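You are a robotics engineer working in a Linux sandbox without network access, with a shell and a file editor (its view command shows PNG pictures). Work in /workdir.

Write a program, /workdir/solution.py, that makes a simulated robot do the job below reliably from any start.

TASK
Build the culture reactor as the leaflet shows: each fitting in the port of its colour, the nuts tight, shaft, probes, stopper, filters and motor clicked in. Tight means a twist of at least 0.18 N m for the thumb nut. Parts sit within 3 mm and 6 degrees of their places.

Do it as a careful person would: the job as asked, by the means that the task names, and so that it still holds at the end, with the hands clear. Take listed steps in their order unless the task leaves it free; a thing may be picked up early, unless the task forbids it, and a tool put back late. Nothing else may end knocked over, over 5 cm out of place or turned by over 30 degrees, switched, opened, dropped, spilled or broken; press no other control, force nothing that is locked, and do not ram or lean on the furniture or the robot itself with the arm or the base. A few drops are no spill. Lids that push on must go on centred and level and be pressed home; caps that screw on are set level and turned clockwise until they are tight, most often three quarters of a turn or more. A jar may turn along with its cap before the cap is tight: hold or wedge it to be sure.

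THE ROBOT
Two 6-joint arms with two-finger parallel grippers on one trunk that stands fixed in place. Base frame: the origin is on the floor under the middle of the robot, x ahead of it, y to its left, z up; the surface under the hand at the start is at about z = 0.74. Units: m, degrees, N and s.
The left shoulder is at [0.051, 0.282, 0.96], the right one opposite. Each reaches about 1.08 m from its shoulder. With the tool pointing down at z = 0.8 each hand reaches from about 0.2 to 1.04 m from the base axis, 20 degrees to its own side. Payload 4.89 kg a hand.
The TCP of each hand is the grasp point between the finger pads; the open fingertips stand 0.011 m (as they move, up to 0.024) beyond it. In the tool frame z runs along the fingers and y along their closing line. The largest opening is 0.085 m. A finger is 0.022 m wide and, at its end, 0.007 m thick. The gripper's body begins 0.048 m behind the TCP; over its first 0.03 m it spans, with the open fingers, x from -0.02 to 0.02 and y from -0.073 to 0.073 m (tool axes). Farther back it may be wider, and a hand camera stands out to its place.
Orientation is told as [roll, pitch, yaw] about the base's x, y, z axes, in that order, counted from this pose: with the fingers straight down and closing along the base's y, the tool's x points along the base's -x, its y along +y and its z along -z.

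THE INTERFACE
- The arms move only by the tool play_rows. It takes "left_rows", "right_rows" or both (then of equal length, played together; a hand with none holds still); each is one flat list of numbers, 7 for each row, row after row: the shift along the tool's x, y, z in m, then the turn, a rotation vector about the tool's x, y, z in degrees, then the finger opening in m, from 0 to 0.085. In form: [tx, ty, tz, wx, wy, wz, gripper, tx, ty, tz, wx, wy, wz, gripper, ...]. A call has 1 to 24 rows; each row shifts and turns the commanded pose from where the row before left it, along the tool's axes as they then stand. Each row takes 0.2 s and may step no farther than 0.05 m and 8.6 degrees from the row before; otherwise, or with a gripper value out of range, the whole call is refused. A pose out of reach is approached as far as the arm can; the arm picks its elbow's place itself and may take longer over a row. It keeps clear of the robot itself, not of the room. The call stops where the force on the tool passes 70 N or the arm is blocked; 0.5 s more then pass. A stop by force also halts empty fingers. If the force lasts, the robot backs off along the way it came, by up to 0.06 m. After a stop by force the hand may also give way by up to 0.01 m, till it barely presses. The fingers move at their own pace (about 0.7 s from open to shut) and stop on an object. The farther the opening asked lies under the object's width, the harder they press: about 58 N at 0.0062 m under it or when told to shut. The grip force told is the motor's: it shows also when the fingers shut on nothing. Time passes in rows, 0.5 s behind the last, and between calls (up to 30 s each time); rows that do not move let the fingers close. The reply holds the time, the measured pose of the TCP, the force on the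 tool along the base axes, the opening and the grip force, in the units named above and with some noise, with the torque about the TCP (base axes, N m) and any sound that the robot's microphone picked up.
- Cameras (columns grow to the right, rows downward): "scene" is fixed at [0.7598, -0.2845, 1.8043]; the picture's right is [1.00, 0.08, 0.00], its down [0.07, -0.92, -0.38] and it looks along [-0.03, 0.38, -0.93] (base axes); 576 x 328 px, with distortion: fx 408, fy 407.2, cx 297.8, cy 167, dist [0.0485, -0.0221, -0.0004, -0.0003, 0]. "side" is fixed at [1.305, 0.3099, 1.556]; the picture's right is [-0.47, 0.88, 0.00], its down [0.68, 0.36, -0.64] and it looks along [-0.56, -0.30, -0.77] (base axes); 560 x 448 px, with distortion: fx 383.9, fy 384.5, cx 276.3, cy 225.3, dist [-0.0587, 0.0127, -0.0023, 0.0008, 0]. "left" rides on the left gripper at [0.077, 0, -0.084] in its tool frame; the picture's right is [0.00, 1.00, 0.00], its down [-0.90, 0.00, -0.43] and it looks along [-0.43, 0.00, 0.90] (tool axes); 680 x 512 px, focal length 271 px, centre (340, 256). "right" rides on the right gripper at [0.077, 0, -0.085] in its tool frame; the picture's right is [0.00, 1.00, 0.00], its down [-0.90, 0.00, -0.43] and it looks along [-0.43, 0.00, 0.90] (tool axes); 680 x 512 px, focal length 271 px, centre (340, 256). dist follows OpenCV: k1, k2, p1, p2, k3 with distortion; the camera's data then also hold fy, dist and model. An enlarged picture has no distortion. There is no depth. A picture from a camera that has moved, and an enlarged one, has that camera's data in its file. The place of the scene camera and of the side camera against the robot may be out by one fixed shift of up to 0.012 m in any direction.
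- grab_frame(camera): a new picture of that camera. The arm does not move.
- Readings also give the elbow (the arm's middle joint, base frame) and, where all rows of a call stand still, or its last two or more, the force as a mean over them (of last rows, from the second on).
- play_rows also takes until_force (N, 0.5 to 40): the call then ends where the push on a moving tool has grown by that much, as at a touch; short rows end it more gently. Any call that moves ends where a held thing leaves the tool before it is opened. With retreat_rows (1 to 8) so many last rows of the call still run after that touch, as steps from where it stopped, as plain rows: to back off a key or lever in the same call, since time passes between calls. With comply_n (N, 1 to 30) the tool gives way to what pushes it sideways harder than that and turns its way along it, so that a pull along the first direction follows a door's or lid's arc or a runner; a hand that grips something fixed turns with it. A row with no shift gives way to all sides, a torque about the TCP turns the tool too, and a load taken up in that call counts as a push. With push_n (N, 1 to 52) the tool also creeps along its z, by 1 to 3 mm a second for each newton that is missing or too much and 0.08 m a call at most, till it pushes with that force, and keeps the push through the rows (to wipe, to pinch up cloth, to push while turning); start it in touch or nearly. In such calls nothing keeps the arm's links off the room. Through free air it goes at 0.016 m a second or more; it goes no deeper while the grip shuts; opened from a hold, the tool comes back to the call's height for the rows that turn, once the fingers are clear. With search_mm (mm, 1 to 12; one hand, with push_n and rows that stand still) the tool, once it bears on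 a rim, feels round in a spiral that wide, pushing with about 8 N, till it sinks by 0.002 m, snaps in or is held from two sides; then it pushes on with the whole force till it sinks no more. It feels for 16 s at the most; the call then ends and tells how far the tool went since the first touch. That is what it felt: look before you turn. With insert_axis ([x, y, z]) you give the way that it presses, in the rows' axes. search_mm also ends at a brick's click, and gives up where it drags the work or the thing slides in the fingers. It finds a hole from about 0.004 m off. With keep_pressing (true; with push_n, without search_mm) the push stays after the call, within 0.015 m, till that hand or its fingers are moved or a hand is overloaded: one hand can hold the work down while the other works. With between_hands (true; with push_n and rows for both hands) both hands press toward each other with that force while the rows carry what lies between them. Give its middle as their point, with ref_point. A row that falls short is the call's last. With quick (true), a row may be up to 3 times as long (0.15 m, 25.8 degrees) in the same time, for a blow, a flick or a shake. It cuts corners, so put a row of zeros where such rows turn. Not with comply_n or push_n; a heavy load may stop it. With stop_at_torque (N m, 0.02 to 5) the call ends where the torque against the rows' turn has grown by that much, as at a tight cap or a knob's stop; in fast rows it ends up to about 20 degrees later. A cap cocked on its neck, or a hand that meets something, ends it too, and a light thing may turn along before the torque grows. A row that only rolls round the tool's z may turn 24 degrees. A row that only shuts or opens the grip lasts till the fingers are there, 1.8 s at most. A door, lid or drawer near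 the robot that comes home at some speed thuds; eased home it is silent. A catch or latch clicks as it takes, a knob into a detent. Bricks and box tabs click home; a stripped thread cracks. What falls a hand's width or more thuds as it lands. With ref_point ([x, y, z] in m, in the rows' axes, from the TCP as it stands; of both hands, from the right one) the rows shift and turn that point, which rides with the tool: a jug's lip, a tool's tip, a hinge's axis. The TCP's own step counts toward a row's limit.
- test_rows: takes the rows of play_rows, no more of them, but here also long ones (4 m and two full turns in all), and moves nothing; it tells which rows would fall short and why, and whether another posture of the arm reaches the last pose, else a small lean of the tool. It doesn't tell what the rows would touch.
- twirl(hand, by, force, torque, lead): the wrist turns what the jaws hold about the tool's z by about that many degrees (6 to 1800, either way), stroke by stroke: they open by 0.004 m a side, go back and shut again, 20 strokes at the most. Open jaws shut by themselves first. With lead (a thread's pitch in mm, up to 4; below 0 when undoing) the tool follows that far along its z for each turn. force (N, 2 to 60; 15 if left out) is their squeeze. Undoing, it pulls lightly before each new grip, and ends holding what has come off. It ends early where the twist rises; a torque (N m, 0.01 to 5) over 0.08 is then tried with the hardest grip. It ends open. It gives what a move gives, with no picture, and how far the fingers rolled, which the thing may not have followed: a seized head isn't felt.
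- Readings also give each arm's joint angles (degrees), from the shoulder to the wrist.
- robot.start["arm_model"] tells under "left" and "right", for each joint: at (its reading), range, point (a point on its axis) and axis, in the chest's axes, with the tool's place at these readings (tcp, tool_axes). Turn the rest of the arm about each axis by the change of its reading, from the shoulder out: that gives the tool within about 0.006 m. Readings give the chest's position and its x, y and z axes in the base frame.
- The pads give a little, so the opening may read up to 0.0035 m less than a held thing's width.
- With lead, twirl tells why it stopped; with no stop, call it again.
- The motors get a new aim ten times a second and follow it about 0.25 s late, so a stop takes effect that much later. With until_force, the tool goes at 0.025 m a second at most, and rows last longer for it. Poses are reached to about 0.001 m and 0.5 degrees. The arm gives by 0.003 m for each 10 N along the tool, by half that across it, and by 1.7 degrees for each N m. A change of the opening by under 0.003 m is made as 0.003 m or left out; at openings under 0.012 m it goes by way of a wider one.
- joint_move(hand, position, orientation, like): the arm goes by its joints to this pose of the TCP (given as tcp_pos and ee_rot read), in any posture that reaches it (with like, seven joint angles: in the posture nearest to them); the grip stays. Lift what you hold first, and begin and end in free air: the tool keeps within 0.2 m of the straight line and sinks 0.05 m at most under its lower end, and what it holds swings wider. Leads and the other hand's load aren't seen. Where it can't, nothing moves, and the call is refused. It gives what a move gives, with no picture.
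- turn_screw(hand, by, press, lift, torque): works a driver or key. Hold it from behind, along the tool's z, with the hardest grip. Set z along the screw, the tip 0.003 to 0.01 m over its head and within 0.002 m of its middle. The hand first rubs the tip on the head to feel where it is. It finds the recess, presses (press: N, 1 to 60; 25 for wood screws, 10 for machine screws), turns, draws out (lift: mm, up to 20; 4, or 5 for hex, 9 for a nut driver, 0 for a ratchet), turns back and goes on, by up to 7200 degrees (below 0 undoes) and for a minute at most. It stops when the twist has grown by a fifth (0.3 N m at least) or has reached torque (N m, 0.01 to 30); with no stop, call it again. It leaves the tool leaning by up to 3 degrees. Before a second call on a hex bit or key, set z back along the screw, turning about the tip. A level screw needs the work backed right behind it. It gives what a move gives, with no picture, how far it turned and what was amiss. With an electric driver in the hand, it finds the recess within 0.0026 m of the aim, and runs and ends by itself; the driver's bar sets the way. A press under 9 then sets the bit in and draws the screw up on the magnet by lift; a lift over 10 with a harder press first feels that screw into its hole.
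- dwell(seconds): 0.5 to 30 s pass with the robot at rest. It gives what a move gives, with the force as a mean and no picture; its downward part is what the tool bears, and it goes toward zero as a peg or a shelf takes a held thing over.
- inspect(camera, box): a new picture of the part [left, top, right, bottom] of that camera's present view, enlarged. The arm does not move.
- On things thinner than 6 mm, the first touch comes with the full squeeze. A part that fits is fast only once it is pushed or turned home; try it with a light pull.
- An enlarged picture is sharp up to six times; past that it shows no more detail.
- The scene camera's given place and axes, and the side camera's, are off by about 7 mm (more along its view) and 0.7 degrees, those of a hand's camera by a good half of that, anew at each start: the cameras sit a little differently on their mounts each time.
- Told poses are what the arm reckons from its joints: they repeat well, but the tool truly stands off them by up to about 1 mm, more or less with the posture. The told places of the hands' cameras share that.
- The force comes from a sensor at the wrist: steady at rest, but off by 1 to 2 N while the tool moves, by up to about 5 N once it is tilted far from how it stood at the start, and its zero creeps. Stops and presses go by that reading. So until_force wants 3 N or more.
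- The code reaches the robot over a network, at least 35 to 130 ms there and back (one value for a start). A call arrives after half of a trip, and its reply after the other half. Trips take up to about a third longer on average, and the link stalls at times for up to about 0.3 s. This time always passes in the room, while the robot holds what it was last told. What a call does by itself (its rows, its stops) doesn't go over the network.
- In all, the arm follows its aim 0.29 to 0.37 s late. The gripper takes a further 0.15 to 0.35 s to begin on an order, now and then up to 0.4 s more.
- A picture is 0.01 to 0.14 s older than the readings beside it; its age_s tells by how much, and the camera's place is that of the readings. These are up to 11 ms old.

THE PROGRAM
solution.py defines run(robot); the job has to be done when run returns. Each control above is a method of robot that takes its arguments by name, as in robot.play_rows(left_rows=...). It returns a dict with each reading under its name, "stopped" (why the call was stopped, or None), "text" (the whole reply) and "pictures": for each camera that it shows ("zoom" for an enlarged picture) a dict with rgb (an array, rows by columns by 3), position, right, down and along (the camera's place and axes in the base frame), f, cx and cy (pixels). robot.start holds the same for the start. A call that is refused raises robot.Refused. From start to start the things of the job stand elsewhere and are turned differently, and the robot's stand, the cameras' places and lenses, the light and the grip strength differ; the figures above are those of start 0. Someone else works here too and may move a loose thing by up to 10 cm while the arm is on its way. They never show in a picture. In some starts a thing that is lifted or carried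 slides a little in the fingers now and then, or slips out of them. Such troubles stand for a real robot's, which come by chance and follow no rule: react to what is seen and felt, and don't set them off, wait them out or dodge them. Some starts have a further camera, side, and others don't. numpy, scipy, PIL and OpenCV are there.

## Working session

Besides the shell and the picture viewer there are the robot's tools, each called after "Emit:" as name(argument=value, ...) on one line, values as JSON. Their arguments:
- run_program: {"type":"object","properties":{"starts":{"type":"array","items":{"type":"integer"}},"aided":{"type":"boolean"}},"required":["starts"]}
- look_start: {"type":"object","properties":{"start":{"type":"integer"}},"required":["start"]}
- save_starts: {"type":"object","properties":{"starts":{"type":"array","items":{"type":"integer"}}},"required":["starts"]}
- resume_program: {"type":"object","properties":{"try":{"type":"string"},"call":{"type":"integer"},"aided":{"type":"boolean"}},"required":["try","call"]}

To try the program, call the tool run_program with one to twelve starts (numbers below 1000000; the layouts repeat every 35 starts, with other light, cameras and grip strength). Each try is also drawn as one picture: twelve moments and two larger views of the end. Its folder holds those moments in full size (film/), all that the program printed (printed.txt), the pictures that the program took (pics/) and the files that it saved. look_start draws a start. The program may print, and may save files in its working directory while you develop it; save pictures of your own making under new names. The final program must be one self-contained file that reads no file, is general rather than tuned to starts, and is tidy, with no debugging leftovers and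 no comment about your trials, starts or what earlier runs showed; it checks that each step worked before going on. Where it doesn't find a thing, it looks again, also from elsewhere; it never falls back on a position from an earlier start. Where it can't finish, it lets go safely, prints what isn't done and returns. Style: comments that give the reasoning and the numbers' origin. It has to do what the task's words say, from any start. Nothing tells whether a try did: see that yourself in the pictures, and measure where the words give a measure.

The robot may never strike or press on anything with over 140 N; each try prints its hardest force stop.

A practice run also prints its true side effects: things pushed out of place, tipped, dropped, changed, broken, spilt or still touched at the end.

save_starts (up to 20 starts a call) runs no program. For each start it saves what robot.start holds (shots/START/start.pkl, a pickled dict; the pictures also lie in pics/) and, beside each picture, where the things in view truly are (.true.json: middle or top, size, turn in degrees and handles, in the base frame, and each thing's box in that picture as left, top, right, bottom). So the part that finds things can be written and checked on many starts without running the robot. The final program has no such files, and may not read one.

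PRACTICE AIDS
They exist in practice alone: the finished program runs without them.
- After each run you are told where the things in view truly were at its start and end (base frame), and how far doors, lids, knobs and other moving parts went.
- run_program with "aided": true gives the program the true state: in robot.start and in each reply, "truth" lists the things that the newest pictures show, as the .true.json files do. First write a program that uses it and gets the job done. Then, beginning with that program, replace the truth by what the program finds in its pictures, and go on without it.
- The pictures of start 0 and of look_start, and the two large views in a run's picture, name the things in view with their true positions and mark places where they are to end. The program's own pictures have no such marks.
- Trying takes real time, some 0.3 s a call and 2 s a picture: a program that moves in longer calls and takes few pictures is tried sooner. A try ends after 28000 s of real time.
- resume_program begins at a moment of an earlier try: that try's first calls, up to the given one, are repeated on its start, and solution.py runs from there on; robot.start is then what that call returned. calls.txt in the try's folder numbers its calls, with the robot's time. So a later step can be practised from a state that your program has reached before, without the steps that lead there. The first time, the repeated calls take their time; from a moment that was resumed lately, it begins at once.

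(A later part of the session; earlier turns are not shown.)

```bash
cd /workdir/dev; ls -la *.py | head -100; wc -l p*.py; ls /workdir
```

```text
-rw-r--r-- 1 agent agent   715 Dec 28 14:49 build.py
-rw-r--r-- 1 agent agent  2454 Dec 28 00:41 c1.py
-rw-r--r-- 1 agent agent  3141 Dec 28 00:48 c2.py
-rw-r--r-- 1 agent agent  1064 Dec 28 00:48 c3.py
-rw-r--r-- 1 agent agent   900 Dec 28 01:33 c4.py
-rw-r--r-- 1 agent agent  1486 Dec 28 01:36 d_survey.py
-rw-r--r-- 1 agent agent  5903 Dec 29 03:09 devrun.py
-rw-r--r-- 1 agent agent  1911 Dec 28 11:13 dv.py
-rw-r--r-- 1 agent agent   316 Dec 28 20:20 e.py
-rw-r--r-- 1 agent agent  1802 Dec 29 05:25 e1.py
-rw-r--r-- 1 agent agent  3310 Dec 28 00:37 e2.py
-rw-r--r-- 1 agent agent  2931 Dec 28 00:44 e3.py
-rw-r--r-- 1 agent agent  2428 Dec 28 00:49 e4.py
-rw-r--r-- 1 agent agent  2909 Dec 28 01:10 e5.py
-rw-r--r-- 1 agent agent  3227 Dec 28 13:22 e6.py
-rw-r--r-- 1 agent agent  2105 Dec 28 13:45 e7.py
-rw-r--r-- 1 agent agent   137 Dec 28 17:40 ed.py
-rw-r--r-- 1 agent agent 11515 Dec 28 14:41 ed1.py
-rw-r--r-- 1 agent agent  1714 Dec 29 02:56 exp1.py
-rw-r--r-- 1 agent agent   939 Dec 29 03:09 exp2.py
-rw-r--r-- 1 agent agent  1653 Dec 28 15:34 fake.py
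-rw-r--r-- 1 agent agent  3961 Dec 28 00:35 lib0.py
-rw-r--r-- 1 agent agent  3044 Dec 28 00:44 lib1.py
-rw-r--r-- 1 agent agent   963 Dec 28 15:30 map.py
-rw-r--r-- 1 agent agent   875 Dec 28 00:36 mont.py
-rw-r--r-- 1 agent agent  6854 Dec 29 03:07 p1_kin.py
-rw-r--r-- 1 agent agent 24423 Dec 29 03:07 p2_world.py
-rw-r--r-- 1 agent agent 10961 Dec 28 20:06 p3_vision.py
-rw-r--r-- 1 agent agent 13588 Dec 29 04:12 p4_arm.py
-rw-r--r-- 1 agent agent 20640 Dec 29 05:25 p5_survey.py
-rw-r--r-- 1 agent agent 32278 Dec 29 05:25 p6_hand.py
-rw-r--r-- 1 agent agent 27949 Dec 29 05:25 p7_job.py
-rw-r--r-- 1 agent agent  1576 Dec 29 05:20 rp.py
-rw-r--r-- 1 agent agent   252 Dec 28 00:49 showlog.py
-rw-r--r-- 1 agent agent  1453 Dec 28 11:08 side.py
-rw-r--r-- 1 agent agent   132 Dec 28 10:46 sub.py
-rw-r--r-- 1 agent agent  1068 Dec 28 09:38 t1.py
-rw-r--r-- 1 agent agent  1867 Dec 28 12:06 t10.py
-rw-r--r-- 1 agent agent  1733 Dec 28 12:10 t11.py
-rw-r--r-- 1 agent agent   632 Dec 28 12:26 t12.py
-rw-r--r-- 1 agent agent   809 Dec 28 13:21 t13.py
-rw-r--r-- 1 agent agent  1161 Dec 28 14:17 t14.py
-rw-r--r-- 1 agent agent  1179 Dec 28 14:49 t15.py
-rw-r--r-- 1 agent agent   677 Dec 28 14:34 t16.py
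-rw-r--r-- 1 agent agent  1505 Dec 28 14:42 t17.py
-rw-r--r-- 1 agent agent   639 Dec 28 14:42 t18.py
-rw-r--r-- 1 agent agent  1482 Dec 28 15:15 t19.py
-rw-r--r-- 1 agent agent  1397 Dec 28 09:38 t2.py
-rw-r--r-- 1 agent agent   705 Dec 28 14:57 t20.py
-rw-r--r-- 1 agent agent  1084 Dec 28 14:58 t21.py
-rw-r--r-- 1 agent agent   994 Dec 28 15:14 t22.py
-rw-r--r-- 1 agent agent  1188 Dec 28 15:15 t23.py
-rw-r--r-- 1 agent agent   374 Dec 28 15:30 t24.py
-rw-r--r-- 1 agent agent   938 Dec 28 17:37 t25.py
-rw-r--r-- 1 agent agent   444 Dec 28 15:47 t26.py
-rw-r--r-- 1 agent agent   741 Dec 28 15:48 t27.py
-rw-r--r-- 1 agent agent   351 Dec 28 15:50 t28.py
-rw-r--r-- 1 agent agent  1497 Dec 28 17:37 t29.py
-rw-r--r-- 1 agent agent  1876 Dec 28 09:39 t3.py
-rw-r--r-- 1 agent agent  1778 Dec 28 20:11 t30.py
-rw-r--r-- 1 agent agent   897 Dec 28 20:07 t31.py
-rw-r--r-- 1 agent agent  2109 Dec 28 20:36 t32.py
-rw-r--r-- 1 agent agent   513 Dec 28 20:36 t33.py
-rw-r--r-- 1 agent agent   717 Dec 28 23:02 t34.py
-rw-r--r-- 1 agent agent   660 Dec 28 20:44 t35.py
-rw-r--r-- 1 agent agent  2755 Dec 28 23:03 t36.py
-rw-r--r-- 1 agent agent   797 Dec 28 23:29 t37.py
-rw-r--r-- 1 agent agent   831 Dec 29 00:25 t38.py
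-rw-r--r-- 1 agent agent  1196 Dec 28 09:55 t4.py
-rw-r--r-- 1 agent agent   480 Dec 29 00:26 t40.py
-rw-r--r-- 1 agent agent   736 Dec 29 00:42 t41.py
-rw-r--r-- 1 agent agent   921 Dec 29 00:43 t42.py
-rw-r--r-- 1 agent agent  1319 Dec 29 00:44 t43.py
-rw-r--r-- 1 agent agent   510 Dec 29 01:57 t44.py
-rw-r--r-- 1 agent agent   878 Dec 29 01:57 t45.py
-rw-r--r-- 1 agent agent   576 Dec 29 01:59 t46.py
-rw-r--r-- 1 agent agent  1031 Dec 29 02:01 t47.py
-rw-r--r-- 1 agent agent   953 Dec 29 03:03 t48.py
-rw-r--r-- 1 agent agent   655 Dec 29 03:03 t49.py
-rw-r--r-- 1 agent agent  1154 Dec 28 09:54 t5.py
-rw-r--r-- 1 agent agent   906 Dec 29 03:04 t50.py
-rw-r--r-- 1 agent agent  1346 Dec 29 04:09 t51.py
-rw-r--r-- 1 agent agent   395 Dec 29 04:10 t52.py
-rw-r--r-- 1 agent agent  2133 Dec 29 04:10 t53.py
-rw-r--r-- 1 agent agent   371 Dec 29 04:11 t54.py
-rw-r--r-- 1 agent agent   654 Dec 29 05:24 t55.py
-rw-r--r-- 1 agent agent  1440 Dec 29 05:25 t56.py
-rw-r--r-- 1 agent agent  1011 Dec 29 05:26 t57.py
-rw-r--r-- 1 agent agent   415 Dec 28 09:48 t6.py
-rw-r--r-- 1 agent agent  2695 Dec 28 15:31 t7.py
-rw-r--r-- 1 agent agent  1413 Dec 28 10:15 t8.py
-rw-r--r-- 1 agent agent   675 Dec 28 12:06 t9.py
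-rw-r--r-- 1 agent agent   273 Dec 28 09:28 tr.py
-rw-r--r-- 1 agent agent  2014 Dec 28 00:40 vis0.py
   179 p1_kin.py
   492 p2_world.py
   210 p3_vision.py
   233 p4_arm.py
   360 p5_survey.py
   527 p6_hand.py
   489 p7_job.py
  2490 total
data
dev
log
pics
runs
shots
solution.py
start0
tmp
```

```bash
cd /workdir/dev; cat p6_hand.py
```

```text
from p5_survey import *


# ---------------------------------------------------------------- handling one part

PAD = 11 * MM  # half a finger's width
ALL_ROUND = range(0, 360, 10)
LEANS = (0, 12, 22, 30, 38, 45, 52, 60, 75, 90, 105, 120)  # between the fingers and the part's axis
HOVER = 30 * MM  # how high over its seat's mouth a part waits while it is looked at
FINE = (1.2 * MM, 0.6 * MM, 0.3 * MM)  # distances over which edges are sought in close pictures
TWIST = 0.18  # N m: what the task calls tight
FAINT = 0.2  # least agreement of a held part, which may be seen against the clutter of the room
PRESENT = 0.3  # least agreement of a part that is really there; a bare bench gives about 0.1
CLEAR = 0.45  # below this, a part that is there may still lie otherwise than thought


class Seat:
    """Where a part belongs: its pose in the host's frame (no host: the bench), how far it slides in, and how
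    far short of the end the hand lets go of it."""

    def __init__(self, host, local, depth=0, short=0):
        self.host, self.local, self.depth, self.short = host, local, depth * MM, short * MM

    @property
    def T(self):
        return self.host.T @ self.local if self.host else self.local

    @property
    def mouth(self):
        return self.T[:3, 3] + self.depth * UP


def grasps(thing, steepest):
    """Poses of the hand in the part's frame, those most nearly along its axis first, and the part's frames to
    try them in: all round if it stands, else those that have the hand more or less on top."""
    kind, lying = thing.kind, 25 < thing.tilt < 155
    lows, flip = kind.lying if lying else kind.lows, np.eye(4)
    frames = spins(thing.T, bearing(-thing.T[2, :3]) + np.array([0, -8, 8, -15, 15, -22, 22, -30, 30]) if lying else ALL_ROUND)
    if thing.tilt >= 155:  # on its head, it is taken from the other end
        lows, flip = [5 * MM], pose(kind.length * UP, turn((0, 1, 0), 180))
    closed, floor = hand_shape(round(kind.width / MM) + 1), thing.foot[2] + 2 * MM
    for lean, low in itertools.product(LEANS, lows):
        sin, cos = math.sin(math.radians(lean)), abs(math.cos(math.radians(lean)))
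        # How far the pads' leading corner passes the axis. On a lying part the tips have to stay off the bench,
        # and a shallow grasp lets the hand roll toward one finger.
        passes = [PAD * cos + 12 * MM * sin]
        if lying:
            spare = apply(frames[0], (12 * MM * sin, 0, low + PAD * sin))[2] - floor
            spare -= PAD * abs(math.cos(math.radians(lean - thing.tilt + 90)))
            deepest = passes[0] + min(spare, 0) / math.sin(math.radians(thing.tilt))
            passes = [deepest] * bool(deepest > 2 * MM) + [4 * MM] * bool(deepest > 5.5 * MM)
            passes += [7 * MM] * bool(deepest < 5.5 * MM and thing.perched)  # where it juts out over an edge
        for beyond, axes in itertools.product(passes, [hand_axes(180, -lean), hand_axes(0, lean)][:2 if lean else 1]):
            grasp = flip @ pose((beyond - PAD * cos, 0, low + PAD * sin) - tip_length(kind.width) * axes[:, 2], axes)
            x, _, z = apply(inverse(grasp), kind.core).T
            borne = ((np.abs(x) < PAD) & (z < tip_length(kind.width) - 1 * MM)).sum()  # mm of it between the pads
            clear = closed.distance(apply(inverse(grasp), kind.shape.skin), MM).min() > 0
            if borne >= 4 and clear and angle(grasp[:3, 2], -UP) < steepest + 1:
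                yield frames, grasp


def touched(kind, hold):
    """The point of a held part's axis that is nearest to the middle of the pads."""
    return apply(inverse(hold), (tip_length(kind.width) - 8 * MM) * UP) * UP


def way_out(thing):
    """How far a part must be lifted straight up; out of a hole and past its neighbours, that is 125 mm."""
    if thing.tilt < 25:
        return 0.125 if thing.name in RACK or thing.foot[2] > TABLE + 0.015 else LIFT
    return 0.125 if thing.middle[2] > TABLE + 0.03 else LIFT


class Hand(Arm):
    def __init__(self, *basics):
        super().__init__(*basics)
        self.worked = []  # the parts that it has pressed on, or turned in vain
        self.misses = 0  # how often it has set out to put in the part that it holds

    # ---- choosing grasps

    def stances(self, frames, grasp, opening, rise, thing, point=None, least=TIGHT):
        """Those of the part's frames in which the hand can take up the grasp and rise from it, best first:
        with more room, a free sight of the point, and less turning of the wrist."""
        if not len(frames):
            return
        poses = frames @ grasp
        joints, able = self.linkage.joints(poses)
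        able &= self.linkage.joints(raised(poses, rise))[1] & (poses[:, 2, 2] < -0.45)
        for T in self.shunned:
            able &= (np.abs(poses - T)[:, :3, :3] > 0.25).any((1, 2)) | (np.abs(poses - T)[:, :2, 3] > 0.01).any(1)
        if not able.any():
            return
        frames, poses, joints = frames[able], poses[able], joints[able]
        room = self.room(poses, opening, [thing])
        merit = np.minimum(room, 8 * MM) - 0.5 * MM * np.abs(joints[:, 5] - self.linkage.joints(self.aim)[0][0, 5])
        merit -= 1 * MM * (np.abs(joints[:, 5]) > 2.7) + 1 * MM * (joints[:, 2] < 0.35)  # near the joints' ends
        if point is not None:
            merit += 3 * MM * self.sees(raised(poses, rise), point, [thing])
        for k in np.argsort(-merit):
            if room[k] > least and self.open_above(poses[k], opening, [thing], least):
                yield frames[k]

    def stance(self, *conditions, **more):
        return next(self.stances(*conditions, **more), None)

    def takes(self, thing, steepest=180):
        """The grasps in which the hand can take the part from where it is."""
        least = TIGHT / 2 if thing.perched else TIGHT  # the tips have to come close to what it lies on
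        for frames, grasp in grasps(thing, steepest):
            starts = self.stances(frames, grasp, thing.kind.width + SLACK, way_out(thing), thing, thing.middle, least)
            for frame in itertools.islice(starts, None if thing.kind.keyed else 1):
                yield inverse(thing.T) @ frame @ grasp

    def puts(self, thing, grasp, seat, least=TIGHT):
        """The part's frame at the seat in which the hand can best let go of it, or None."""
        frames = spins(raised(seat.T, seat.short), [0] if thing.kind.keyed else ALL_ROUND)
        rise = seat.depth - seat.short + HOVER
        return self.stance(frames, grasp, thing.kind.width + RELEASE, rise, thing, seat.mouth, least)

    def plan(self, thing, seat, steepest):
        """A grasp that serves both where the part is and at the seat, or None."""
        return next((grasp for grasp in self.takes(thing, steepest) if self.puts(thing, grasp, seat) is not None), None)

    # ---- taking a part

    def miss(self, thing, why):
        """Gives up on the part's place, and on that of the rack or holder that it stood in."""
        thing.lost = True
        if thing.carrier and not thing.carrier.kind and thing.carrier.name != 'base':
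            thing.carrier.lost = True
        raise Trouble(why)

    def fit(self, thing, views, poses, reach):
        """Fits a part that rests somewhere to close pictures, and gives it with its agreement. It may lean a little
        where it stands in a hole, and pictures from two postures may disagree by a good millimetre."""
        others, shifts = self.world.apart_from(thing), shift_grid(1.5 * MM * (len(views) - 1), 0.4 * MM)
        seen = fit_part(thing.name, poses, views, others, reach)
        refine({seen: freedom(2 * MM, 0.2 * MM, 3, 0.7 if thing.carrier else 0)}, views, others, FINE)
        return seen, agreement(seen, views[-1:], others, shifts)[0].max() * credible(seen, views, others)

    def reconsider(self, thing, views, seen, score):
        """The fit, or a better one if the part plainly rests in another way than thought."""
        if thing.carrier or thing.kind.keyed:
            return seen, score
        other, better = self.fit(thing, views, poses_on(thing.foot, thing.kind, thing.kind.rests), 12 * MM)
        log('  rests %.2f %.2f' % (score, better), 'differ %.0f' % angle(other.T[:3, 2], seen.T[:3, 2]))  # dev
        margin = 0.01 if 45 < seen.tilt < 135 and 45 < other.tilt < 135 else 0.04  # a filter's two ends differ little
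        if seen.T[2, 2] * other.T[2, 2] < -0.9:  # seen end-on, both ways up fit: the one that explains more edges is it
            old, new = (evidence(fit, views, self.world.apart_from(thing)) for fit in (seen, other))
            margin = -0.1 if new > 1.15 * abs(old) else margin
        return (other, better) if better > score + margin else (seen, score)

    def accept(self, thing, seen, score, view):
        log('fit', thing.name, mm(seen.middle), 'by', mm(seen.middle - thing.middle), 'tilt %.1f' % seen.tilt, 'agree %.2f' % score, (seen, view))  # dev
        if score < PRESENT:
            self.miss(thing, f'the {thing.name} is not where it was')
        thing.T = seen.T

    def examine(self, thing):
        """Measures the part from above, and gives the picture. End-on, a rod looks much like the hole that it
        stands in, so it is seen from a slant."""
        radius, kind = thing.shape.ball[1], thing.kind
        view = self.peer(thing, thing.middle, radius + 14 * MM, radius + 0.16, slant=30 if thing.carrier else 10)
        yaws = (-4, 0, 4) if kind.keyed or thing.tilt > 5 else range(0, kind.period or 1, 15)
        poses = [pose(thing.middle, turn(UP, yaw)) @ pose(-thing.middle) @ thing.T for yaw in yaws]
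        seen, score = self.fit(thing, [view], poses, (6 if thing.carrier else 12) * MM)
        seen, score = self.reconsider(thing, [view], seen, score)
        if thing.carrier or kind.keyed or not PRESENT / 2 < score < CLEAR or not self.scrutinise([thing], thing.foot):
            self.accept(thing, seen, score, view)
        return view

    def scrutinise(self, things, place):
        """Looks at the place from three sides for any of the parts, resting or else leaning in any way on what
        is there. Tells whether it found one."""
        others, yaw = self.world.apart_from(*things), bearing(place - self.linkage.foot)
        reach = max(22 * MM, *[thing.kind.length / 2 + 8 * MM for thing in things])
        radius = reach + max(thing.shape.ball[1] for thing in things)
        views = [self.peer(things[0], place + 0.015 * UP, radius, 0.15 + radius, yaw + aside, 25) for aside in (0, 110, -110)]
        levels = [shelf[0, 2] for shelf in self.world.shelves() if abs(shelf[0, 2] - place[2]) < 0.05
                  and cv2.pointPolygonTest(cv2.convexHull(shelf[:, :2].astype(np.float32)), place[:2], True) > -reach]
        best = 0, None, None
        for leaning in (False, True):
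            for thing, z in itertools.product({t.name: t for t in things}.values(), levels):
                tilts = range(8, 180, 8 if thing.shape.ball[1] > 0.03 else 16) if leaning else thing.kind.rests
                seen = fit_part(thing.name, poses_on((*place[:2], z), thing.kind, tilts), views, others, reach, leaning)
                refine({seen: freedom(1 * MM, 1 * MM * leaning, 3, 3 * leaning)}, views, others, FINE)
                score = loose_agreement(seen, views, others, 1 * MM) * credible(seen, views, others)
                log('  scrutiny', thing.name, leaning, mm(seen.middle), 'tilt %.0f agree %.2f' % (seen.tilt, score))  # dev
                best = max(best, (score - 0.03 * leaning, thing, seen), key=lambda trial: trial[0])
            if best[0] > CLEAR + 0.1:
                break
        score, thing, seen = best
        log('scrutinised', mm(place), '%.2f' % score, *[(seen, view) for view in views if seen])  # dev
        if score > CLEAR - 0.05:
            thing.T, thing.carrier, thing.lost = seen.T, None, False
        return score > CLEAR - 0.05

    def close_on(self, thing):
        self.move(grip=0, still=2)
        if not thing.kind.narrowest - 3 * MM < self.opening < thing.kind.width + 1 * MM:  # the pads give a little
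            log('  opening', mm(self.opening))  # dev
            self.move(grip=thing.kind.width + SLACK, still=1)
            self.rise(0.04)
            self.miss(thing, f'the fingers did not close on the {thing.name} as they should')

    def pick(self, thing, grasp, view):
        kind = thing.kind
        self.shunned.append(thing.T @ grasp)
        self.go(raised(thing.T @ grasp, 0.04), grip=kind.width + SLACK)
        views = [view, self.look(thing.middle, thing.shape.ball[1] + 6 * MM)]
        axis, (seen, score) = thing.T[:3, 2], self.fit(thing, views, [thing.T], 3 * MM)
        if score < CLEAR + 0.15:
            seen, score = self.reconsider(thing, views, seen, score)
        self.accept(thing, seen, score, views[1])
        if angle(axis, thing.T[:3, 2]) > 15 or np.linalg.norm((thing.T @ grasp - self.shunned[-1])[:3, 3]) > 8 * MM:
            self.shunned.pop()
            raise Trouble(f'the {thing.name} lies otherwise than thought')
        if any(self.steer(raised(thing.T @ grasp, height), until_force=7) for height in (12 * MM, 0)):
            if not thing.perched or (self.at - thing.T @ grasp)[2, 3] > 2 * MM:  # else it was only what the part lies on
                self.rise(0.04)
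                self.miss(thing, f'the fingers met something on their way to the {thing.name}')
            self.play([raised(self.at, 0.5 * MM)])
        self.close_on(thing)
        log('grip', mm(self.opening), dm(thing.T @ grasp, self.at), self.force)  # dev
        # The pads centre the part between them and lay its axis along their faces.
        hold = inverse(self.at) @ thing.T
        square = Rotation.align_vectors([hold[:3, 2] * (1, 0, 1)], [hold[:3, 2]])[0].as_matrix()
        rotation, point = square @ hold[:3, :3], touched(kind, hold)
        self.hold = pose(apply(hold, point) * (1, 0, 1) - rotation @ point, rotation)
        self.held, self.heard, self.misses, thing.carrier = thing, '', 0, None
        self.shunned.clear()
        self.lift(way_out(thing))

    def lift(self, height):
        """Lifts the held part straight up or, from under something, after the shortest sidestep that frees it."""
        start, ways = raised(self.aim, 3 * MM), []
        for length, way in [(0, 0), *itertools.product((5, 10, 20, 40, 70), range(0, 360, 20))] * (15 < self.held.tilt < 165):
            aside = shifted(start, length * MM * heading(way))
            path = np.concatenate([line(start, aside), line(aside, raised(aside, height))])
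            ways.append((self.laden_room(path, self.opening).min() - length * MM / 100, aside))
            if ways[-1][0] > -1 * MM:
                break
        if len(ways) > 1:
            log('  sidestep', dm(start, max(ways, key=lambda way: way[0])[1])[0], mm([ways[0][0], max(w[0] for w in ways)]))  # dev
            self.play([start, max(ways, key=lambda way: way[0])[1]], step=0.005, until_force=10)
        self.rise(height)

    # ---- putting it in
< truncated lines 250-282 >
... MM, 4)
        kept = search([thing.T], shift_grid(1.6 * MM, 0.4 * MM, *view.T[:3, :2].T), 1, 0.4 * MM, 1.2)
        changed = slid[0] > kept[0] + 0.06
        log('hold', '%.2f' % kept[0], dm(thing.T, kept[1]), 'SLID' if changed else 'slid', '%.2f' % slid[0], dm(thing.T, slid[1]), (thing.moved((slid if changed else kept)[1]), view))  # dev
        thing.lost = max(slid[0], kept[0]) < FAINT
        if not thing.lost:
            thing.T = (slid if changed else kept)[1]
            self.hold = inverse(self.at) @ thing.T
        return changed and not thing.lost

    def sight(self, seat):
        """Corrects the host's place by what shows round the mouth of the seat, from the posture in which the
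        part goes in; the arm's own errors are then the same in the picture and in the move."""
        host, others = self.world.whole(seat.host)
        view = self.look(seat.mouth, max(0.028, 1.3 * self.held.shape.box[1, 0]))
        refine({host: freedom(1.5 * MM, yaw=0.3)}, [view], others, (2 * MM, *FINE))
        score, length = agreement(host, [view], others)
        log('sight', host.name, dm(seat.host.T, host.T), 'agree %.2f of %.0f' % (score[0], length / MM), (host, view))  # dev
        if score[0] > PRESENT:
            self.world.move(seat.host, host.T)
        elif length > 0.03:  # with less than that in view, the picture tells nothing either way
            self.world.one('rack' if seat.host.name == 'rack' else 'base').lost = True
            raise Trouble(f'the {host.name} is not where it was')

    def place(self, seat):
        """Takes the held part to the seat and slides it in as far as a light push goes. Gives its turn there."""
        thing = self.held
        self.misses += 1

        def above(height):
            return raised(seat.T @ spin @ inverse(self.hold), height)

        def gap():
            return thing.T[2, 3] - seat.T[2, 3] - seat.short
        for _ in range(2):
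            frame = self.puts(thing, inverse(self.hold), seat, least=0.5 * MM)
            if frame is None:
                raise Trouble(f'the {thing.name} cannot be put in as it is held')
            spin = inverse(raised(seat.T, seat.short)) @ frame
            self.go(above(seat.depth + HOVER))
            if not self.study_hold():
                break
        if seat.host and thing.lost:
            raise Trouble(f'the {thing.name} has slid far in the fingers')
        if seat.host:
            self.sight(seat)
        self.heard = ''
        for height in (seat.depth + 12 * MM, seat.depth + 3 * MM, seat.short - 2.5 * MM):
            stopped = self.steer(above(height), until_force=6)
            log('  down', mm(height), dm(above(0), self.at), self.force, stopped and 'STOP', self.heard)  # dev
            if stopped:
                break
        if seat.host and gap() > 4 * MM:
            self.push(8, search_mm=3.5)
            log('  SEARCH', dm(above(0), self.at), self.force, self.heard)  # dev
            if gap() < 4 * MM:  # the search may have dragged the host along, which then stands where the part is
                self.world.move(seat.host, shifted(seat.host.T, (thing.T - seat.T)[:3, 3] * (1, 1, 0)))
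        if gap() > (4 if seat.host else 13) * MM and not self.clicked() and not thing.lost:
            self.rise(seat.depth - seat.short + HOVER - gap())
            raise Trouble(f'the {thing.name} did not go in')
        return spin

    def push(self, newtons, path=(), **options):
        """Pushes straight down, then eases off: the arm gives by 0.3 mm a newton, so its aim is that much too deep."""
        down = [float(value) for value in -self.aim[2, :3]]
        if not self.play(path, still=0 if len(path) else 8, push_n=newtons, insert_axis=down, **options):
            log('    pushed', self.force)  # dev
            self.aim = raised(self.at, -0.3 * MM * newtons)
            self.play([self.at])

    def release(self, seat, spin):
        thing, self.held = self.held, None
        self.move(grip=thing.kind.width + RELEASE, still=1)
        thing.T, thing.carrier, thing.kind = seat.T @ spin, seat.host, KINDS[thing.name]
        self.rise(0.045)

    def clicked(self):
        return 'snap' in self.heard or 'click' in self.heard

    def press(self, thing):
        """Presses on the part's top with shut fingertips, harder each time, till it clicks. Push fits take up
        to 45 N by the task's description."""
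        grasp = pose((0, 0, thing.kind.length + tip_length(0)), FINGERS_DOWN)
        frame = self.stance(spins(thing.T, ALL_ROUND), grasp, 0, 0.02, thing)
        if frame is None:
            raise Trouble(f'the top of the {thing.name} cannot be reached')
        top = frame @ grasp
        self.go(raised(top, 0.02), grip=0)
        self.steer(raised(top, 8 * MM))
        if not self.steer(raised(top, -5 * MM), until_force=5):
            self.rise(0.04)
            self.miss(thing, f'the top of the {thing.name} was not felt')
        log('  touch', dm(top, self.at), self.force, self.heard)  # dev
        for newtons in (20, 35, 50):
            if not self.clicked():
                self.push(newtons)
                log('  press', newtons, dm(top, self.at), self.force, self.heard)  # dev
        self.worked.append(thing)
        self.rise(0.03)
        self.move(grip=thing.kind.width + RELEASE, still=1)

    def confirm(self, thing, seat):
        """Makes sure by a picture that the part sits in its seat. Failing that it also looks from the side, and
        then at the seat's mouth, where the part may have stuck."""
        radius, others, views = max(0.025, 1.2 * thing.shape.box[1, 0]), self.world.apart_from(thing), []
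        for height, aside in ((0, False), (0, True), (seat.depth - 8 * MM, True)):
            T, yaw = raised(thing.T, height), bearing(-self.aim[:3, 0]) + 90
            top = apply(T, (0, 0, thing.kind.length - 8 * MM))
            views.append(self.peer(thing, top, radius, 0.16, yaw, slant=30) if aside else self.look(top, radius))
            shifts = (np.arange(-2 * MM, seat.depth + 2 * MM, 0.5 * MM) - height)[:, None] * UP
            poses = spins(T, range(0, thing.kind.period % 360 or 1, 10))
            seen = thing.moved(best_poses(thing, poses, views, others, shifts, 0.6 * MM)[0])
            refine({seen: freedom(0.5 * MM, 1 * MM, 2, 3 if height else 0.5)}, views, others, FINE)
            score, length = agreement(seen, views, others)
            log('confirm', thing.name, mm(seen.T[:3, 3] - seat.T[:3, 3]), 'agree %.2f' % score[0], mm(length), (seen, views[-1]))  # dev
            if score[0] > PRESENT and seen.T[2, 3] - seat.T[2, 3] < 2.5 * MM:
                return
            if aside and score[0] > PRESENT:
                thing.T, thing.carrier = seen.T, None
                raise Trouble(f'the {thing.name} sits {(seen.T - seat.T)[2, 3] / MM:.0f} mm too high')
        thing.lost = True
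        raise Trouble(f'the {thing.name} is not in its seat')

    # ---- the nuts, and things that have to be slid

    def tighten(self, nut):
        """Screws the nut down in strokes of the wrist, with the tool's axis on the stud."""
        grasp = pose((0, 0, 7 * MM + tip_length(nut.kind.width)), FINGERS_DOWN)
        opening = nut.kind.width + 8 * MM
        start = nut.T @ grasp
        roll = math.degrees(self.linkage.joints(start)[0][0, 5])
        sweep = spins(start, roll + np.arange(-156, 157, 12))  # clockwise, from one end of the joint to the other
        clear = self.linkage.joints(sweep)[1] & (self.room(sweep, opening, [nut, nut.carrier]) > TIGHT)
        runs = [list(run) for free, run in itertools.groupby(range(len(sweep)), lambda k: clear[k]) if free]
        sweep = sweep[max(runs, key=len, default=[])]
        if len(sweep) < 5:
            raise Trouble('there is no room to turn the thumb nut')
        self.go(raised(sweep[0], 0.025), grip=opening)
        if any(self.steer(raised(sweep[0], height), until_force=7) for height in (12 * MM, 0)):
            self.rise(0.04)
            self.miss(nut, 'the fingers met something on their way to the thumb nut')

        def reached():
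            return np.abs(sweep[:, :3, 0] - self.aim[:3, 0]).sum(1).argmin()

        def rolls():
            """The sweep about the tool's z as it now stands: only rows that do nothing but roll may turn 24 degrees."""
            return spins(self.aim, 12 * (np.arange(len(sweep)) - reached()))
        # Fast strokes run it down till it drags on the gasket. From there it is turned step by step, till the
        # twist has three times read half as much again as what counts as tight; in the grip it jitters by 0.05.
        snug, proofs = False, 0
        for _ in range(math.ceil(9 * 360 / 12 / (len(sweep) - 1))):  # the thread is 6 turns long
            idle = self.torque[2]
            self.close_on(nut)
            snug = snug or self.play(rolls()[1:], degrees=23.9, stop_at_torque=0.1)
            twists = []  # dev
            for T in rolls()[reached() + 1:]:
                self.move([T], degrees=23.9, still=2)
                proofs += self.torque[2] - idle > 1.5 * TWIST
                twists.append('%.2f' % (self.torque[2] - idle))  # dev
                if proofs == 3:
                    break
            log('  stroke', len(sweep), mm(self.opening), dm(nut.T @ grasp, self.at)[0], *twists)  # dev
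            self.move(grip=opening, still=1)
            if proofs == 3:
                break
            self.move(rolls()[:reached()][::-1], degrees=23.9, still=2)
        self.rise(0.04)
        if proofs < 3:
            self.worked.append(nut)
            if self.worked.count(nut) % 2 == 0:  # after three times the thread's length it has not bitten, and comes off
                nut.carrier = None
            raise Trouble('the thumb nut did not get tight')

    def drag(self, base, shift):
        """Slides the base over the bench by its vessel's wall, at its leading side so that it does not swing round."""
        wall, opening = (VESSEL_OUTSIDE + VESSEL_INSIDE) / 2 * MM, 22 * MM
        grips = [(frame, pose((wall, 0, VESSEL_TOP * MM), hand_axes(yaw))) for frame in spins(base.T, ALL_ROUND) for yaw in (90, -90)]
        for frame, grasp in sorted(grips, key=lambda grip: -grip[0][:3, 0] @ shift):
            ends = (frame, None), (shifted(frame, shift), base)
            if all(self.stance(end[None], grasp, opening, 0.04, ignore) is not None for end, ignore in ends):
                break
        else:
            raise Trouble('the base cannot be gripped')
        self.go(raised(frame @ grasp, 0.04), grip=opening)
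        if any(self.steer(raised(frame @ grasp, height), until_force=7) for height in (0.026, 0)):
            self.rise(0.04)
            self.miss(base, 'the fingers met something on their way to the base')
        self.move(grip=0, still=2)
        before = self.at[:3, 3]
        self.play([shifted(self.aim, shift)], step=0.005, until_force=35)  # it slides at about 13 N
        log('drag', mm(shift), mm(self.at[:3, 3] - before), mm(self.opening), self.force)  # dev
        self.world.move(base, shifted(base.T, (self.at[:3, 3] - before) * (1, 1, 0)))
        self.aim = self.at
        self.move(grip=opening, still=3)
        self.rise(0.04)

    def pull(self, plate, shift):
        """Slides the head plate over the bench with shut fingertips pressed on its leading edge, which is some
        60 mm nearer than its boss. Tells whether there was a way to."""
        edge = apply(plate.T, PLATE_TOP * MM * UP) + 0.056 * unit(shift)
        for lean, side in itertools.product(LEANS[:8], (1, -1)):
            axes = hand_axes(90 - 90 * side, lean * side)
            grasp = pose(PAD * math.sin(math.radians(lean)) * UP - tip_length(0) * axes[:, 2], axes)
            for frame in self.stances(spins(pose(edge), ALL_ROUND), grasp, 0, 0.02, plate):
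                path = line(frame @ grasp, shifted(frame @ grasp, shift))
                if self.linkage.reaches(path) and self.room(path, 0, [plate]).min() > TIGHT and self.open_above(path[-1], 0, [plate]):
                    self.go(raised(frame @ grasp, 0.02), grip=0)
                    self.steer(raised(frame @ grasp, 8 * MM))
                    self.steer(raised(frame @ grasp, -3 * MM), until_force=5)
                    self.push(12, [shifted(self.aim, shift)], step=0.005)  # four times the plate's weight
                    self.rise(0.03)
                    plate.lost = True
                    return True
        return False

    def shove(self, thing, shift):
        """Pushes a part that cannot be gripped where it lies: with a finger's flat back, or with both fingers
        a little apart, so that it stays before them. Where something stands close by, the fingers may meet the
        part off its middle or near its top. Tells whether there was a way to."""
        way, opening = unit(shift), min(thing.kind.width / 3, 9 * MM)
        side, body, half = np.cross(UP, way), thing.skin - thing.foot, 7.5 * MM + opening / 2
        corners = np.array(list(itertools.product((-PAD, 0, PAD), (-half, 0, half), [tip_length(opening)])))
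        slants = sorted(itertools.product((0, 20, -20, 40, -40), (0, 20, -20, 35, -35)), key=lambda slant: math.hypot(*slant))
        axes = np.array([pose(rotation=hand_axes(bearing(way) + yaw, *slant)) for slant in slants for yaw in (0, 180, 90, 270)])
        tips = corners @ axes[:, :3, :3].transpose(0, 2, 1)
        axes[:, :3, 3] = -np.c_[tips[:, 4, :2], tips[..., 2].min(1)]
        for height, aside, back in itertools.product((4 * MM, body[:, 2].max() - 3.5 * MM), (0, 7 * MM, -7 * MM), (0.018, 0.032)):
            met = body[(np.abs(body @ side - aside) < 14 * MM) & (body[:, 2] > height)]
            if not len(met):
                continue
            starts = shifted(axes, thing.foot + ((met @ way).min() - back) * way + aside * side + height * UP)
            starts = starts[self.linkage.joints(starts)[1] & (self.world.clearance(tips + starts[:, None, :3, 3], [], 0.01).min(1) > TIGHT)]
            for start in starts[self.room(starts, opening) > TIGHT][:8] if len(starts) else ():
                path = line(start, shifted(start, shift + (back - PAD) * way))
                if (self.linkage.reaches(path) and self.room(path, opening, [thing]).min() > TIGHT
                        and self.open_above(start, opening) and self.open_above(path[-1], opening, [thing])):
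                    self.go(raised(start, 0.04), grip=opening)
                    if not self.steer(start, until_force=7):
                        self.play(path, step=0.005, until_force=7)
                    log('shoved', thing.name, mm(shift), mm([height, aside, back]), 'slant %.0f' % angle(-start[:3, 2], UP), dm(start, self.at)[0])  # dev
                    thing.T = shifted(thing.T, max((self.at - start)[:3, 3] @ way - back + PAD, 0) * way)
                    self.play([shifted(self.aim, -4 * MM * way)])
                    self.rise(0.04)
                    return True
        return False
```

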